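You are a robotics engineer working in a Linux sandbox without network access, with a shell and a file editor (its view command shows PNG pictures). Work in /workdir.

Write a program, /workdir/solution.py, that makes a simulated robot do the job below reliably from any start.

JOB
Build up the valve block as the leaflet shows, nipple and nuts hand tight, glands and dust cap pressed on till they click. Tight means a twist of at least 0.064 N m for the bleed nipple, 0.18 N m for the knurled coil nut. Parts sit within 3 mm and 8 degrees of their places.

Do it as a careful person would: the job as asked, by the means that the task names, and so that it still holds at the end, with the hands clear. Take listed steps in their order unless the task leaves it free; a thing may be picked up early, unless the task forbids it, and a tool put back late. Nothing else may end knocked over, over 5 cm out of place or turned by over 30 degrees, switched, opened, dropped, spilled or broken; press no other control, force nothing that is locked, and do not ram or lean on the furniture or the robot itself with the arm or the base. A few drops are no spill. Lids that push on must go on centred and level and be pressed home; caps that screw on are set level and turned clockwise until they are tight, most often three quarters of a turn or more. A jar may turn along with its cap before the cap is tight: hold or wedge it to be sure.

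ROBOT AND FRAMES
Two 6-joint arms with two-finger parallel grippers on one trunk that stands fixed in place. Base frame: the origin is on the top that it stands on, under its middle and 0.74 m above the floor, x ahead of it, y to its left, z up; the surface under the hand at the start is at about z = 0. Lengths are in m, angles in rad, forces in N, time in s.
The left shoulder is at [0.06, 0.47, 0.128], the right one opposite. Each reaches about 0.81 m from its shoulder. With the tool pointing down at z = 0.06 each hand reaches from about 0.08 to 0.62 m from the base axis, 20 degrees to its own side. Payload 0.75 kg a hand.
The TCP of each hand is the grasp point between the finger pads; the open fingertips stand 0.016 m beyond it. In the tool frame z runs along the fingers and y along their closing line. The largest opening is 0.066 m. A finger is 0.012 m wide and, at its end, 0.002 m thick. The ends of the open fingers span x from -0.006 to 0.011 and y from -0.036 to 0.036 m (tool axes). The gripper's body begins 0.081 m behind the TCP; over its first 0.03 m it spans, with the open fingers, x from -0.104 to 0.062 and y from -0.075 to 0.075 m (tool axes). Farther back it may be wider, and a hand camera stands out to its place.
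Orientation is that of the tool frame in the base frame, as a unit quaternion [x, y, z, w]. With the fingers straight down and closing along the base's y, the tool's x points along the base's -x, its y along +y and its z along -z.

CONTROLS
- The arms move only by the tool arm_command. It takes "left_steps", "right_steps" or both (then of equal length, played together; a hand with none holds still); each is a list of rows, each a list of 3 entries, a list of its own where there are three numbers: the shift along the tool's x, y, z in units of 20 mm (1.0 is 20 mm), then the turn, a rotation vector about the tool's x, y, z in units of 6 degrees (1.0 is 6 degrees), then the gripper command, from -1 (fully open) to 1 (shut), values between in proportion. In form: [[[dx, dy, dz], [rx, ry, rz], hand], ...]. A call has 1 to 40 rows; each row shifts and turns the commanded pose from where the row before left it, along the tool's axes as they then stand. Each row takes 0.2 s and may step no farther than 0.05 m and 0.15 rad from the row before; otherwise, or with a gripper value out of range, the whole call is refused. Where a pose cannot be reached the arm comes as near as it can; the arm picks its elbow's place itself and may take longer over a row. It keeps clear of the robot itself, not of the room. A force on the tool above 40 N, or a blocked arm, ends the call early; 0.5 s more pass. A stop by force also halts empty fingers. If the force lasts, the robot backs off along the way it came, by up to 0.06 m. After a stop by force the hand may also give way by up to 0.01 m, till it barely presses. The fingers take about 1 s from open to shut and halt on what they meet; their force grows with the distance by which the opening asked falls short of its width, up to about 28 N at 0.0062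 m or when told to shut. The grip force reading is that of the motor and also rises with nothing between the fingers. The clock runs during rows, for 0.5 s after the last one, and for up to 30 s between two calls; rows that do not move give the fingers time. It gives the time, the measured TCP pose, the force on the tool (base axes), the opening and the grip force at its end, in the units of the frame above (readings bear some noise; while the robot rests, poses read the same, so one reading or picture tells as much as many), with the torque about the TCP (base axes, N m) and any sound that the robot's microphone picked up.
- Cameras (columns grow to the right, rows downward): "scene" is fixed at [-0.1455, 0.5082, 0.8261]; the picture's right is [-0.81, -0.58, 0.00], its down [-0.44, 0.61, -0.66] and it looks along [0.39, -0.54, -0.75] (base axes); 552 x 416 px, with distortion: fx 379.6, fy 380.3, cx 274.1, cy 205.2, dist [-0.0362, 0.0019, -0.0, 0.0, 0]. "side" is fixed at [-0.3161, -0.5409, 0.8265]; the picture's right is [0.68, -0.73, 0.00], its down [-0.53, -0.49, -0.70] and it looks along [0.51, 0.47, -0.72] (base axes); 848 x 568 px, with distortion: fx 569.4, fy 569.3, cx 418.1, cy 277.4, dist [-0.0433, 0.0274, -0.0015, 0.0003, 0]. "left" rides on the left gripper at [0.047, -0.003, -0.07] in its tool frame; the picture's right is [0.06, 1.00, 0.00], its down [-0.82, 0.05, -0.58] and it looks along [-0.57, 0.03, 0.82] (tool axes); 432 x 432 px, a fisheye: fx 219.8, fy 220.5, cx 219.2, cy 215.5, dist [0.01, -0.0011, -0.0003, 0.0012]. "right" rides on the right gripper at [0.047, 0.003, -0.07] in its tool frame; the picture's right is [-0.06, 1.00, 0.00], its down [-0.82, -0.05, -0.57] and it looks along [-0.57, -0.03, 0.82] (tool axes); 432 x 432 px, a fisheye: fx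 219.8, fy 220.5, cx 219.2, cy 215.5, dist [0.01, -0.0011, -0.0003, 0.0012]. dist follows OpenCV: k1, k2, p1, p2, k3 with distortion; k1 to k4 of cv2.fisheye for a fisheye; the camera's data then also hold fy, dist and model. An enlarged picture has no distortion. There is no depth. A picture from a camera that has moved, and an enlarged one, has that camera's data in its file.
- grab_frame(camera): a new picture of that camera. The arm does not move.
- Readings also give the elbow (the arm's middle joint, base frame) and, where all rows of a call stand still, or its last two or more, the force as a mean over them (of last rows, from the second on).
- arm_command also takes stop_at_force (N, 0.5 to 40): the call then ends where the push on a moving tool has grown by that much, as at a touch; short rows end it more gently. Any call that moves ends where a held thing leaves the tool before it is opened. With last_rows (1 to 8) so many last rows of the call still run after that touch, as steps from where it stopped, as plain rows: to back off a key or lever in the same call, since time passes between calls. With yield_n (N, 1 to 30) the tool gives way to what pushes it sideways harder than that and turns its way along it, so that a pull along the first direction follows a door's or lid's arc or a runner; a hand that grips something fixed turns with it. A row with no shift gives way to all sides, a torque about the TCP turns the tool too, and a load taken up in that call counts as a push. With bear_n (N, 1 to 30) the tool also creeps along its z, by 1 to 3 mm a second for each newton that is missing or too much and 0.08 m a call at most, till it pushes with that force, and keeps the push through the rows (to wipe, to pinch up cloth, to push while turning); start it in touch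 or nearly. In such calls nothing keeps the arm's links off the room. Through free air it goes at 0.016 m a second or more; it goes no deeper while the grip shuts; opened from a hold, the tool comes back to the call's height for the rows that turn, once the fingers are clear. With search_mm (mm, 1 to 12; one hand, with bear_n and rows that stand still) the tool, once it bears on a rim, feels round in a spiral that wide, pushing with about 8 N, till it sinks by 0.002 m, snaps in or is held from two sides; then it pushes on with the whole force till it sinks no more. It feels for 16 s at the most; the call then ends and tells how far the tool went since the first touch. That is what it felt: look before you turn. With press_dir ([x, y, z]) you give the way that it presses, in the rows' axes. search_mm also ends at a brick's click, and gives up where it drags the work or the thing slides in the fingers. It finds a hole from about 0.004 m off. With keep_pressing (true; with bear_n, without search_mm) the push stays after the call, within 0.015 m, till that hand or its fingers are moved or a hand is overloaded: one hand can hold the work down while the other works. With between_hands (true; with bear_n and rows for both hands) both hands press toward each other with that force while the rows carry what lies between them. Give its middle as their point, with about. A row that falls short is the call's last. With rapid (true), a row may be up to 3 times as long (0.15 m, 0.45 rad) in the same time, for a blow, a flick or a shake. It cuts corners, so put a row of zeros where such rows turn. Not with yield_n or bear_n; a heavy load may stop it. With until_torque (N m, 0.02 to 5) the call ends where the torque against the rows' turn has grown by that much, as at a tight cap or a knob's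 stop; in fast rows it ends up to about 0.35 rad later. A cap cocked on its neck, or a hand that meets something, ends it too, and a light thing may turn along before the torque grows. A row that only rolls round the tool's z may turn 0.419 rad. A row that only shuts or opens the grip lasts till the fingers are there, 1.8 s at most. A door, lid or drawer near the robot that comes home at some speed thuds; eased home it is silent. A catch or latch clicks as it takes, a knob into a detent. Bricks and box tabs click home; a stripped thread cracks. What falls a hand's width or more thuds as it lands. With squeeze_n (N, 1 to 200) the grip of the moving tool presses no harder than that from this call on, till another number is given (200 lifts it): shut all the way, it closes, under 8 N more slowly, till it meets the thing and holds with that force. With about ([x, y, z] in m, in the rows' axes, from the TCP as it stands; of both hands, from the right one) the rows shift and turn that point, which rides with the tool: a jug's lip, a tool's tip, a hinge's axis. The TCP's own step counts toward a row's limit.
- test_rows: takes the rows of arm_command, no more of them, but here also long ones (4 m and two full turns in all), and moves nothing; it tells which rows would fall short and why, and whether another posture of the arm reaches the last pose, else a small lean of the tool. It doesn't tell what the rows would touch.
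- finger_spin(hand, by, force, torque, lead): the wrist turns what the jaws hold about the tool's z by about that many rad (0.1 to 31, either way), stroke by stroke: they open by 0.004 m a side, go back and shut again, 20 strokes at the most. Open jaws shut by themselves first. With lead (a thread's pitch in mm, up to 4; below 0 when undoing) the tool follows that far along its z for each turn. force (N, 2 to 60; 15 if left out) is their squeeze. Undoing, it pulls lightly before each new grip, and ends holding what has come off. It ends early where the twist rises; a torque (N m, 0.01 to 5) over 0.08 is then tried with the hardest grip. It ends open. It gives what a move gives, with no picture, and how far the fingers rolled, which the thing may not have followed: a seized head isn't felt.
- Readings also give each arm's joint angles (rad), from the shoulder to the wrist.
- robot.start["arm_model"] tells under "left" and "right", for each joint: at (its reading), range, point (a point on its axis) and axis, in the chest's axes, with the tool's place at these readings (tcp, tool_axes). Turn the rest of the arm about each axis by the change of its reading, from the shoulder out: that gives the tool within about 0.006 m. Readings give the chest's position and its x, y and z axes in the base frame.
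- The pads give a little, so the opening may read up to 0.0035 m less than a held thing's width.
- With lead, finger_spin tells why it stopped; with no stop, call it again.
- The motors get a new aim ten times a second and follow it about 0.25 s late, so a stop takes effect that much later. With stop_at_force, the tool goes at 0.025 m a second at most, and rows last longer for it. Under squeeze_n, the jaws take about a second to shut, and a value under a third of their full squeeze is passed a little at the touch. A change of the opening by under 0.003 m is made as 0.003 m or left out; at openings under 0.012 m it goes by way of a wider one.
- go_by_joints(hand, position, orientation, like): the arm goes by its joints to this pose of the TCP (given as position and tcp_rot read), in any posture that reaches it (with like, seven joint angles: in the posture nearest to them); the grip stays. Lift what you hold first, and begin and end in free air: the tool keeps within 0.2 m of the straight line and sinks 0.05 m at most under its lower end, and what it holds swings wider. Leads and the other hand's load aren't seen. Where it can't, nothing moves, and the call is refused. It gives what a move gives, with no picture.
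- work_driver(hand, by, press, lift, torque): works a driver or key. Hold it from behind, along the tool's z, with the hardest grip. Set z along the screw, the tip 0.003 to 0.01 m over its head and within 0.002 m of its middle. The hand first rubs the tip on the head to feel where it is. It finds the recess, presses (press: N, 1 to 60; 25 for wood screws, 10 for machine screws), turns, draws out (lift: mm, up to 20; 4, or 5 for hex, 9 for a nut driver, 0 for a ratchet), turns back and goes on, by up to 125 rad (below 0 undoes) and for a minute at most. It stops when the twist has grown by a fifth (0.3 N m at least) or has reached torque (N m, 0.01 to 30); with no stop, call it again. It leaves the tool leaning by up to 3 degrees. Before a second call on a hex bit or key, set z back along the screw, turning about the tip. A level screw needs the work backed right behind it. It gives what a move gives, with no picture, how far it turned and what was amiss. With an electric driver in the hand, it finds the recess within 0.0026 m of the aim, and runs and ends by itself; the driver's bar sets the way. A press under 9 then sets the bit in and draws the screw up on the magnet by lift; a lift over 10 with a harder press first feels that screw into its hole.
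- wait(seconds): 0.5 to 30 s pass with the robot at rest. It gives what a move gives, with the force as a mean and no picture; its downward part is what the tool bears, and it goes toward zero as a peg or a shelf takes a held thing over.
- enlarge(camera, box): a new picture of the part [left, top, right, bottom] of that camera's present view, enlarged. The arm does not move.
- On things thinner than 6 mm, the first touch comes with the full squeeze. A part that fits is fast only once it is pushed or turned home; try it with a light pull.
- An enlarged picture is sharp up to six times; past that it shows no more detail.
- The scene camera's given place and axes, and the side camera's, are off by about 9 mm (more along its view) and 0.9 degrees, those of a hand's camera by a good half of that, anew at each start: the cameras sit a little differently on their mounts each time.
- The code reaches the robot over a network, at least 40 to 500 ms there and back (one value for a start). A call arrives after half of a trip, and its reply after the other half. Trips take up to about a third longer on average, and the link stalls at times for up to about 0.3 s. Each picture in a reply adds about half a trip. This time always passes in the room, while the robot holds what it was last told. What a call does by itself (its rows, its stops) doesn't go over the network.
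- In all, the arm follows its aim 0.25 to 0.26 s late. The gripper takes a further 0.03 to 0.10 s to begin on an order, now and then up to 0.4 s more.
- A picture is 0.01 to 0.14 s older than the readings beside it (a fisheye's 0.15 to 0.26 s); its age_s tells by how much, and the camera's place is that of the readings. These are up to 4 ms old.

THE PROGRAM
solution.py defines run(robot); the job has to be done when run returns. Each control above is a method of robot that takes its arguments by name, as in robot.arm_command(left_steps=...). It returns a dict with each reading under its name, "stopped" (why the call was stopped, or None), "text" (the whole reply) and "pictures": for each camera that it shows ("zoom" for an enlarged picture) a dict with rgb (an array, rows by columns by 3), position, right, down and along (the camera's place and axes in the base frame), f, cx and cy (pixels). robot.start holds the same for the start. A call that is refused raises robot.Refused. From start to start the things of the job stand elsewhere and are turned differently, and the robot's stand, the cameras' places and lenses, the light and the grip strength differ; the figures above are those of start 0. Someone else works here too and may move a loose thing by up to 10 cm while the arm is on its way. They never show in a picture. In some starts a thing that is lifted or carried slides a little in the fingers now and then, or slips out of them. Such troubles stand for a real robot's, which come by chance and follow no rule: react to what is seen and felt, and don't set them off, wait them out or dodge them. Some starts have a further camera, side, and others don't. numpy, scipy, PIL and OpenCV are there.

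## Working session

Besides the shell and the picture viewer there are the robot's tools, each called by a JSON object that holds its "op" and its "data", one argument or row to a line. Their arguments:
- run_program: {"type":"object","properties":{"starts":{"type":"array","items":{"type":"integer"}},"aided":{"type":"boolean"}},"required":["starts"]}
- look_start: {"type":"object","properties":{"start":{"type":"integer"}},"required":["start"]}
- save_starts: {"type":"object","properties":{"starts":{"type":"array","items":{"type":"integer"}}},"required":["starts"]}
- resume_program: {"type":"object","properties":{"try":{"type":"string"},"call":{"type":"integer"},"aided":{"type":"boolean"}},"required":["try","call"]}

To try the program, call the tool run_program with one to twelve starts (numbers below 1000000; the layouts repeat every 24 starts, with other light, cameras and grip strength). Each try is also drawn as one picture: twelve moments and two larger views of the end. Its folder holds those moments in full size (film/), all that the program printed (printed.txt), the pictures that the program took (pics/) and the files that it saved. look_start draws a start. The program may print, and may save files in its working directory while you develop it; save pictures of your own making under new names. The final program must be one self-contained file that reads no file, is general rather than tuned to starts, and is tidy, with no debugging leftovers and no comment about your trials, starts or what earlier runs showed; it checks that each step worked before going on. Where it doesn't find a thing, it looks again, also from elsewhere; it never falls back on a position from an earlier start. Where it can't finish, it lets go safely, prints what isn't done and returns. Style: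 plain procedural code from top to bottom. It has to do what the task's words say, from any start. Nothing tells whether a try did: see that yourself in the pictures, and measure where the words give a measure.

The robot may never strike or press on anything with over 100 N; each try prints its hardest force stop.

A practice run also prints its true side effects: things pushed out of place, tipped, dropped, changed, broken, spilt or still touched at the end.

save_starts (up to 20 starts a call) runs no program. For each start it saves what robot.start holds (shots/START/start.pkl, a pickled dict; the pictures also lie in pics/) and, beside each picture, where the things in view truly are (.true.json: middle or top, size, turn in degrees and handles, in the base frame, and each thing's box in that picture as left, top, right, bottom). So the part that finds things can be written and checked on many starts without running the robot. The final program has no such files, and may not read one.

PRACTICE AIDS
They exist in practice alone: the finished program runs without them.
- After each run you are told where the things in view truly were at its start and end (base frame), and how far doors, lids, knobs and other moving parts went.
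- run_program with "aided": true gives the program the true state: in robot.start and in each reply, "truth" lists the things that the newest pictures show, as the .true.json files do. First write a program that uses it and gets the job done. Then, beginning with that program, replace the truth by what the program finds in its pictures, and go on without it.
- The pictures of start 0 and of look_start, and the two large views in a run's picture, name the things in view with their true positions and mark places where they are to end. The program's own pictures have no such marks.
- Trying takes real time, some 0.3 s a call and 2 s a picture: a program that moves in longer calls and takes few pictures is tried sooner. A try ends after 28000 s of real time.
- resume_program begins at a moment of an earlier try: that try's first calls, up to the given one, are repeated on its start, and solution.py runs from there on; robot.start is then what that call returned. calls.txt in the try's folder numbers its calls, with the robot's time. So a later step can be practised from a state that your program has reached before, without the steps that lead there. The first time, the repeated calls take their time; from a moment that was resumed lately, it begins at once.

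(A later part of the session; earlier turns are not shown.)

```bash
cd /workdir && wc -l src/*.py dev/wrap.py && cat mk.sh && ls dev runs
```

```text
   138 src/a_geom.py
   318 src/b_arm.py
   301 src/c_vision.py
   158 src/d_room.py
    95 src/e_block.py
   167 src/f_parts.py
   192 src/f_rest.py
   540 src/g_handle.py
   122 src/h_check.py
    38 dev/wrap.py
  2069 total
#!/bin/bash
cd /workdir; cat src/*.py dev/wrap.py dev/$1.py > solution.py; python3 -m py_compile solution.py
dev:
base0.py
base1.py
blk1.py
cal1.py
embed.py
exp1.py
exp2.py
exp3.py
exp4.py
exp5.py
exp6.py
exp7.py
exp8.py
fake.py
mont.py
r.py
recs.py
show.py
src_ctx4
src_ctx7
stat.py
sub.py
vis1.py
wrap.py

runs:
001_start0
004_start3
005_start0
006_start0
006_start6
007_start0
007_start2
007_start4
007_start6
008_start0
008_start2
008_start4
008_start6
009_start4
010_start6
011_start6
012_start0
013_start0
013_start10
013_start3
013_start7
014_start0
014_start3
014_start7
015_start0
015_start1
015_start10
015_start12
015_start13
015_start2
015_start3
015_start4
015_start5
015_start6
015_start8
015_start9
016_start0
017_start0
017_start2
017_start4
017_start5
017_start7
017_start9
```

```bash
cd /workdir && cat src/a_geom.py src/b_arm.py
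```

```text
"""Builds up the disconnect valve block as its leaflet shows.

Each hand camera is first calibrated on the block. The parts are then looked for on the
table and fitted in the leaflet's order. Every part is measured where it stands, again in
the fingers and once more in its place. Lengths are in m, unless a table says mm.
"""
import re

import cv2
import numpy as np
from scipy.optimize import minimize
from scipy.spatial.transform import Rotation

MM = 0.001
HANDS = ('left', 'right')

# The block's frame lies on the table under its middle, x toward the nipple, y toward the tubes.
BLOCK_HALF = (0.086, 0.050)
BLOCK_TOP = 0.050
TUBE_TOP = 0.102
BORES = [(-0.056, -0.025), (-0.002, -0.025)]
PORTS = [(0.056, -0.025)]
TUBES = [(-0.058, 0.025), (0.0, 0.025), (0.058, 0.025)]

# Sizes in mm from a part's own foot. outline and hole: radius and height of its corners; rings:
# further visible circles; rest: height of its foot where it is laid out; tips: height of the fingertips
# when it is held, waist: where it is held if it has fallen over, width: its width there; mouth and seat: height of its foot over the table when
# it first meets its place and when it is home; squeeze: the grip in N.
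KINDS = {
    'piston': dict(outline=[(12.5, 0), (14.8, 2.5), (14.8, 17.2), (14, 18), (6, 18), (6, 48.5), (4.5, 50)],
                   rings=[(14.8, 6.5), (14.8, 9.5)],
                   rest=0, tips=35, waist=36, width=12, mouth=50, seat=18, squeeze=200, places=BORES),
    'gland': dict(outline=[(14.5, 0), (14.5, 8), (19.1, 8), (19.1, 16), (18.1, 17)], hole=[(6.5, 0), (6.5, 17)],
                  rest=0, tips=9.5, waist=12.5, width=38, mouth=68, seat=43.3, squeeze=200, places=BORES),
    'nipple': dict(outline=[(4.7, 0), (4.7, 9), (7, 9), (7, 20), (6.1, 21), (3.1, 21), (3.1, 24.6), (4.2, 27),
                            (4.2, 28.5), (2.45, 32)],
                   rest=21, tips=11.5, waist=15, width=14, mouth=50, seat=41, squeeze=24, places=PORTS),
    'cap': dict(outline=[(7.2, 0), (7.2, 12), (5.5, 15)], rings=[(5.2, 0)],
                rest=0, tips=4, waist=8, width=14.4, mouth=73, seat=62.3, squeeze=12, places=PORTS),
    'plunger': dict(outline=[(1.7, 0), (5.1, 6), (5.1, 45.1), (4.2, 46)], rings=[(5.1, 30), (5.1, 32)],
                    rest=12, tips=34, waist=38, width=10.2, mouth=102, seat=66, squeeze=200, places=TUBES),
    'seal': dict(outline=[(13, 0), (14, 1), (14, 4), (13, 5)], hole=[(9.3, 0), (8.5, 0.8), (8.5, 4.2), (9.3, 5)],
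                 rest=30.5, tips=-1, waist=2.5, width=28, mouth=102, seat=50.5, squeeze=200, places=TUBES),
    'coil': dict(outline=[(17.6, 0), (19.1, 1.5), (19.1, 38.5), (17.6, 40)],
                 hole=[(9.5, 0), (8.3, 1.2), (8.3, 38.8), (9.5, 40)],
                 rest=0, tips=22, waist=13, width=38, mouth=102, seat=55, squeeze=200, places=TUBES),
    'nut': dict(outline=[(12.3, 0), (13, 0.7), (13, 18.5), (11, 22)], rings=[(8.8, 0)],
                rest=0, tips=4, waist=12, width=26, mouth=102, seat=95, squeeze=200, places=TUBES),
}

# pitch in mm; turn: rad from the thread's start till it is nearly home; twist: N m that count as
# tight, with a margin; flats: rad between the ways to grip it; tips: the fingertips' height in mm.
THREADS = {
    'nipple': dict(pitch=1.0, turn=35, twist=0.12, flats=np.pi / 3, tips=54.5),
    'nut': dict(pitch=1.5, turn=18, twist=0.21, flats=0.01, tips=101.5),
}
CLICKING = ('gland', 'cap')
COIL_TURN = np.radians(2)   # a coil is set this far round, since its nut takes it back a little
LABEL = np.radians(62)          # how far a coil's label reaches to either side, opposite the connector

ARM = {}
WORLD = {}


class Trouble(Exception):
    """A step could not be done."""


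def size_of(kind, name):
    return KINDS[kind][name] * MM


def height_of(kind):
    return KINDS[kind]['outline'][-1][1] * MM


# ---------------------------------------------------------------- frames

def rot(vector):
    return cv2.Rodrigues(np.asarray(vector, float))[0]


def rot_z(angle):
    return rot([0, 0, angle])


def rotvec(matrix):
    return Rotation.from_matrix(matrix).as_rotvec()


def frame(axes, place):
    pose = np.eye(4)
    pose[:3, :3] = axes
    pose[:3, 3] = place
    return pose


def upright(place, yaw=0.0):
    return frame(rot_z(yaw), place)


def inverse(pose):
    return frame(pose[:3, :3].T, -pose[:3, :3].T @ pose[:3, 3])


def apply(pose, points):
    return np.asarray(points) @ pose[:3, :3].T + pose[:3, 3]


def nudged(pose, change):
    return pose @ frame(rot(change[3:]), change[:3])


def shifted(pose, shift):
    return frame(pose[:3, :3], pose[:3, 3] + shift)


def turned(pose, centre, angle):
    return upright(centre, angle) @ upright(-centre) @ pose


def yaw_of(pose):
    return np.arctan2(pose[1, 0] - pose[0, 1], pose[0, 0] + pose[1, 1])


def tilt_of(pose):
    return np.arccos(np.clip(pose[2, 2], -1, 1))


def wrap(angle, period=2 * np.pi):
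    return (angle + period / 2) % period - period / 2


def squared_up(columns):
    u, _, vt = np.linalg.svd(np.array(columns, float).T)
    return u @ vt


# ---------------------------------------------------------------- arms

JOINTS = [0, 1, 3, 4, 5, 6]
SLIDING = np.array([2.5, 11, 7, 2, 3, 2.5]) * 0.001     # how far a moving joint trails its aim, rad
STICKING = np.array([3, 13, 10, 3, 8, 4]) * 0.001       # how far off its aim a joint may rest, rad
STIFFNESS = np.array([43, 265, 227, 10.4, 37, 10.4])    # N m per rad
PAD = np.array([0.003, 0, 0.016])                       # between the fingertips, in the tool frame
WRIST = 0.2                                             # from the TCP back to the wrist's middle
STRETCH = 0.588                                         # from the shoulder to the wrist at the most
FULLY_OPEN = 0.066
RAIL = np.array([(x, y, -0.09) for x in (-0.045, 0, 0.038) for y in np.linspace(-0.075, 0.075, 5)])


def learn_arms(start):
    chest = np.array(start['chest position'])
    for hand in HANDS:
        model = start['arm_model'][hand]
        axes = np.array(model['axis'])[JOINTS]
        points = np.array(model['point'])[JOINTS] + chest
        tool = frame(squared_up(model['tool_axes']), np.array(model['tcp']) + chest)
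        lens = start['pictures'][hand]
        zero = np.array(model['at'])[JOINTS]
        ARM[hand] = dict(zero=zero, axes=axes / np.linalg.norm(axes, axis=1)[:, None], points=points, tool=tool,
                         limits=np.array(model['range'])[JOINTS], shoulder=points[1], side=np.sign(points[1][1]),
                         lens=lens, mount=inverse(tool) @ camera_pose(lens), error=np.zeros(12),
                         q=zero, aim=zero, drift=np.zeros(6), opening=FULLY_OPEN, reply=start, unsure=True)


def forward(hand, q):
    """Gives the tool's pose as it is read at the joint angles q, and its Jacobian."""
    arm = ARM[hand]
    pose = np.eye(4)
    axes, points = np.empty((6, 3)), np.empty((6, 3))
    for i in range(6):
        axes[i] = pose[:3, :3] @ arm['axes'][i]
        points[i] = apply(pose, arm['points'][i])
        turn = rot(arm['axes'][i] * (q[i] - arm['zero'][i]))
        pose = pose @ frame(turn, arm['points'][i] - turn @ arm['points'][i])
    pose = pose @ arm['tool']
    return pose, np.vstack([np.cross(axes, pose[:3, 3] - points).T, axes.T])


def pose_gap(goal, pose):
    return np.r_[goal[:3, 3] - pose[:3, 3], rotvec(goal[:3, :3] @ pose[:3, :3].T)]


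def backward(hand, goal, q):
    """Gives the joint angles near q at which the tool's pose reads as goal."""
    q = np.array(q, float)
    for _ in range(30):
        pose, jacobian = forward(hand, q)
        step = np.linalg.solve(jacobian.T @ jacobian + 1e-6 * np.eye(6), jacobian.T @ pose_gap(goal, pose))
        q += step * min(1, 0.4 / max(np.abs(step).max(), 1e-9))
        q[2] = max(q[2], 0.2)
        if np.abs(step).max() < 1e-5:
            break
    return q


def true_tool(hand, q=None):
    arm = ARM[hand]
    return forward(hand, (arm['q'] if q is None else q) + arm['error'][:6])[0]


def true_mount(hand):
    return nudged(ARM[hand]['mount'], ARM[hand]['error'][6:])


def bearing(hand, place):
    way = np.asarray(place)[:2] - ARM[hand]['shoulder'][:2]
    return np.arctan2(way[1], way[0])


def heading_of(tool):
    return np.arctan2(-tool[0, 1], tool[1, 1])


def roll_of(hand, pose):
    """Gives how far the tool is turned about the vertical, out of the arm's own plane."""
    return wrap(heading_of(pose) - bearing(hand, apply(pose, [0, 0, -WRIST])))


def tool_axes(yaw, lean=0.0):
    """Gives the axes of a tool that points down, leant about its closing line."""
    return rot_z(yaw) @ np.diag([-1.0, 1, -1]) @ rot([0, lean, 0])


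def joints_for(hand, pose, near=None):
    """Gives the joint readings at which the tool truly has this pose."""
    arm = ARM[hand]
    if near is None:
        near = [-arm['side'] * bearing(hand, pose[:3, 3]), 0.2, 1.5, 0, 1.4, arm['side'] * roll_of(hand, pose)]
    return backward(hand, pose, near + arm['error'][:6]) - arm['error'][:6]


def reach_left(hand, pose):
    """Gives the room left before the arm is stretched, meets its own base or is wound up at the wrist, in m."""
    shoulder = ARM[hand]['shoulder']
    stretch = np.linalg.norm(apply(pose, [0, 0, -WRIST]) - shoulder)
    rail = apply(pose, RAIL)
    folded = np.linalg.norm(rail[:, :2] - shoulder[:2], axis=1) - np.where(rail[:, 2] < 0.16, 0.108, 0.085)
    return min(STRETCH - stretch, stretch - 0.125, folded.min(), (2.85 - abs(roll_of(hand, pose))) * 0.1)


def within_reach(hand, pose):
    """Gives the pose, drawn toward the shoulder as far as the arm's length needs."""
    way = apply(pose, [0, 0, -WRIST]) - ARM[hand]['shoulder']
    most = np.sqrt(max((STRETCH - 0.001) ** 2 - way[2] ** 2, 0.01))
    return shifted(pose, np.r_[way[:2] * min(0, most / np.hypot(*way[:2]) - 1), 0])


def take_reply(hand, reply):
    arm = ARM[hand]
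    read = frame(Rotation.from_quat(reply[hand + '_tcp_rot']).as_matrix(), reply[hand + '_position'])
    q = np.array(reply[hand + '_joint angles'])[JOINTS]
    pose, jacobian = forward(hand, q)
    weights = 1 / np.array([0.00006] * 3 + [0.0008] * 3)
    system = np.vstack([jacobian * weights[:, None], np.eye(6) / 0.0004])
    arm['q'] = q + np.linalg.lstsq(system, np.r_[pose_gap(read, pose) * weights, np.zeros(6)], rcond=None)[0]
    arm['reply'] = reply


def sag(hand, q):
    """Gives by how much the joints come to rest beyond their aims under the arm's weight."""
    lever = -forward(hand, q)[1][2]
    return np.array([0, 0.05 * lever[1] - 0.006, 0.035 * lever[2], 0, 0, 0]) + ARM[hand]['drift']


def fix_aim(robot, hand):
    """Makes the pose that the rows count from known again. The hand must be in free air."""
    arm = ARM[hand]
    aim = arm['q'] - sag(hand, arm['q'])
    pose = forward(hand, aim)[0]
    try:
        take_reply(hand, robot.go_by_joints(hand=hand, position=pose[:3, 3].tolist(),
                                            orientation=Rotation.from_matrix(pose[:3, :3]).as_quat().tolist(),
                                            like=arm['reply'][hand + '_joint angles']))
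    except robot.Refused:
        return
    arm['aim'] = aim
    arm['unsure'] = False


def rows_for(hand, aims, longest=0.046, widest=0.14):
    """Turns joint aims into rows. Gives them with the aim that each one ends at."""
    arm = ARM[hand]
    grip = 1 - 2 * arm['opening'] / FULLY_OPEN
    rows, passed, last = [], [], arm['aim']
    pose = forward(hand, last)[0]
    for aim in aims:
        gap = pose_gap(forward(hand, aim)[0], pose)
        turn = max(np.linalg.norm(gap[3:]), np.abs(aim - last).max())
        count = int(max(np.linalg.norm(gap[:3]) / longest, turn / widest)) + 1
        for between in np.linspace(last, aim, count + 1)[1:]:
            after = forward(hand, between)[0]
            step = inverse(pose) @ after
            rows.append([(step[:3, 3] / 0.02).tolist(), (rotvec(step[:3, :3]) / np.radians(6)).tolist(), grip])
            passed.append(between)
            pose = after
        last = aim
    return rows, passed


def play(robot, hand, aims, opening=None, **options):
    """Sends joint aims as rows."""
    arm = ARM[hand]
    if opening is not None:
        arm['opening'] = float(np.clip(opening, 0, FULLY_OPEN))
    rows, passed = rows_for(hand, aims)
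    for first in range(0, len(rows), 40):
        reply = robot.arm_command(**{hand + '_steps': rows[first:first + 40]}, **options)
        take_reply(hand, reply)
        WORLD['clicked'] |= bool(re.search('heard:.*(snap|click)', reply['text']))
        arm['aim'] = passed[first:first + 40][-1]
        if reply['stopped'] or 'out of reach' in reply['text']:
            arm['unsure'] = True
        if reply['stopped']:
            arm['aim'] = arm['q'] - sag(hand, arm['q'])
            raise Trouble(reply['stopped'])


def allowed(robot, hand, pose):
    """Asks the robot whether it would take the tool to this pose and a little nearer to its shoulder."""
    arm = ARM[hand]
    q = joints_for(hand, pose)
    if q[4] < 0.35 or (q < arm['limits'][:, 0] + 0.08).any() or (q > arm['limits'][:, 1] - 0.08).any():
        return False
    inward = arm['shoulder'][:2] - pose[:2, 3]
    middle = [0.24, 0.25 * arm['side'], 0.22]
    poses = [frame(tool_axes(bearing(hand, middle) + roll_of(hand, pose)), middle),
             within_reach(hand, shifted(pose, [0, 0, 0.1])), shifted(pose, np.r_[0.008 * inward / np.hypot(*inward), 0])]
    rows = rows_for(hand, [joints_for(hand, pose) for pose in poses], 0.2, 0.6)[0]
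    text = robot.test_rows(**{hand + '_steps': rows})['text']
    short = re.search(r'fall short: row ([\d, ]+)', text)
    numbers = [int(number) for number in re.findall(r'\d+', short.group(1))] if short else [0]
    return numbers[-1] < len(rows) or numbers[0] < len(rows) - 1 and 'another posture' in text


def straight(hand, start, end, pace=0.03):
    """Gives joint angles from start to end that keep the TCP on a straight line."""
    a, b = forward(hand, start)[0], forward(hand, end)[0]
    turn = max(np.abs(end - start).max(), np.linalg.norm(pose_gap(b, a)[3:]))
    count = int(max(np.linalg.norm(b[:3, 3] - a[:3, 3]) / pace, turn / 0.115)) + 2
    evenly = np.arange(1, count + 1) / count
    way, bend = [], 0
    for share in evenly - 0.5 * np.sin(2 * np.pi * evenly) / (2 * np.pi) * min(1, 6 / count):
        guess = start + (end - start) * share
        pose = frame(forward(hand, guess)[0][:3, :3], a[:3, 3] + (b[:3, 3] - a[:3, 3]) * share)
        way.append(backward(hand, pose, guess + bend))
        bend = way[-1] - guess
    return way


def follow(robot, hand, way, push=0.0, opening=None, **options):
    """Moves through the joint angles of way, ahead of weight and friction, bearing down with push N."""
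    aims, last = [], ARM[hand]['q']
    moving = np.zeros(6)
    for q in way:
        moving = np.clip(moving + (q - last) / 0.003, -1, 1)
        load = -forward(hand, q)[1][2] * push / STIFFNESS
        aims.append(q - sag(hand, q) + SLIDING * np.clip(moving + load / 0.003, -1, 1) + load)
        last = q
    play(robot, hand, aims, opening, **options)


def go(robot, hand, pose, pace=0.03, **options):
    """Moves the tool straight to a pose nearby."""
    q = ARM[hand]['q']
    follow(robot, hand, straight(hand, q, joints_for(hand, pose, q), pace), **options)


def shiver(robot, hand, goal, joints):
    """Frees these joints from friction with a fading shiver about goal, and learns how far off they rest."""
    arm = ARM[hand]
    middle = np.where(joints, goal - sag(hand, goal), arm['aim'])
    swings = [middle + STICKING * joints * size * (-1) ** i for i, size in enumerate(np.linspace(2.0, 0.6, 12))]
    play(robot, hand, swings + [middle])
    note('shiver', hand=hand, q=arm['q'], middle=middle, goal=goal, joints=joints)
    arm['drift'] = np.clip(arm['drift'] + (arm['q'] - goal) * joints * [0.5, 0.7, 0.7, 0.5, 0.5, 0.5], -0.03, 0.03)


def miss_of(hand, goal, point):
    return apply(true_tool(hand), point) - apply(true_tool(hand, goal), point)


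def settle(robot, hand, goal, point, aside, above, tries=3):
    """Brings a point of the tool to within so much of where it is at the joint angles goal."""
    for _ in range(tries):
        miss = miss_of(hand, goal, point)
        if np.hypot(*miss[:2]) < aside and abs(miss[2]) < above:
            break
        shiver(robot, hand, goal, np.ones(6))


def creep(robot, hand, goal, point, aside, above, tries=4):
    """Does the same without shivering, by moving the aims on by what is missing."""
    arm = ARM[hand]
    for _ in range(tries):
        miss = miss_of(hand, goal, point)
        if np.hypot(*miss[:2]) < aside and abs(miss[2]) < above:
            break
        missing = goal - arm['q']
        way = np.sign(missing) * (np.abs(missing) > 0.002)
        ahead = goal - sag(hand, goal) + SLIDING * way
        onward = arm['aim'] + 0.7 * missing * np.abs(way)
        play(robot, hand, [np.where((ahead - onward) * way > 0, ahead, onward)] * 2)


def point_speeds(hand, q, point):
    """Gives where a point of the tool is and how it moves with each joint."""
    pose, jacobian = forward(hand, q + ARM[hand]['error'][:6])
    lever = pose[:3, :3] @ point
    return pose[:3, 3] + lever, jacobian[:3] + np.cross(jacobian[3:].T, lever).T


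def swung_to(hand, q, point, height):
    """Gives the joint angles at which the shoulder alone has brought a point of the tool to this height."""
    q = q.copy()
    for _ in range(3):
        place, speeds = point_speeds(hand, q, point)
        q[1] += (height - place[2]) / speeds[2, 1]
    return q


def take_aim(robot, hand, point, spot, allowed_miss):
    """Bends the wrist till the shoulder alone would bring a point of the tool down on spot. Gives the miss."""
    arm = ARM[hand]
    for attempt in range(9):
        place, speeds = point_speeds(hand, swung_to(hand, arm['q'], point, spot[2]), point)
        missing = (spot - place)[:2]
        if np.linalg.norm(missing) < allowed_miss + 0.00005 * attempt:
            break
        goal = arm['q'].copy()
        goal[3:5] += np.linalg.solve(speeds[:2, 3:5], missing)
        shiver(robot, hand, goal, np.array([0, 0, 0, 1, 1, 0]))
    note('aim', tries=attempt, missing=missing)
    return np.linalg.norm(missing)


def ease(robot, hand):
    """Takes back whatever the hand presses with."""
    q = ARM[hand]['q']
    play(robot, hand, [q - sag(hand, q)] * 2)


def bear_down(robot, hand, force):
    """Presses straight down with about this force, or pulls up if it is below zero."""
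    q = ARM[hand]['q']
    load = -forward(hand, q)[1][2] / STIFFNESS * force
    rest = q - sag(hand, q) + SLIDING * np.sign(load) * (np.abs(load) > 0.001)
    play(robot, hand, [rest + load * share for share in (0.3, 0.55, 0.75, 0.9, 1, 1)])


def set_fingers(robot, hand, opening, **options):
    play(robot, hand, [ARM[hand]['aim']], opening, **options)
    return ARM[hand]['reply'][hand + '_opening']
```

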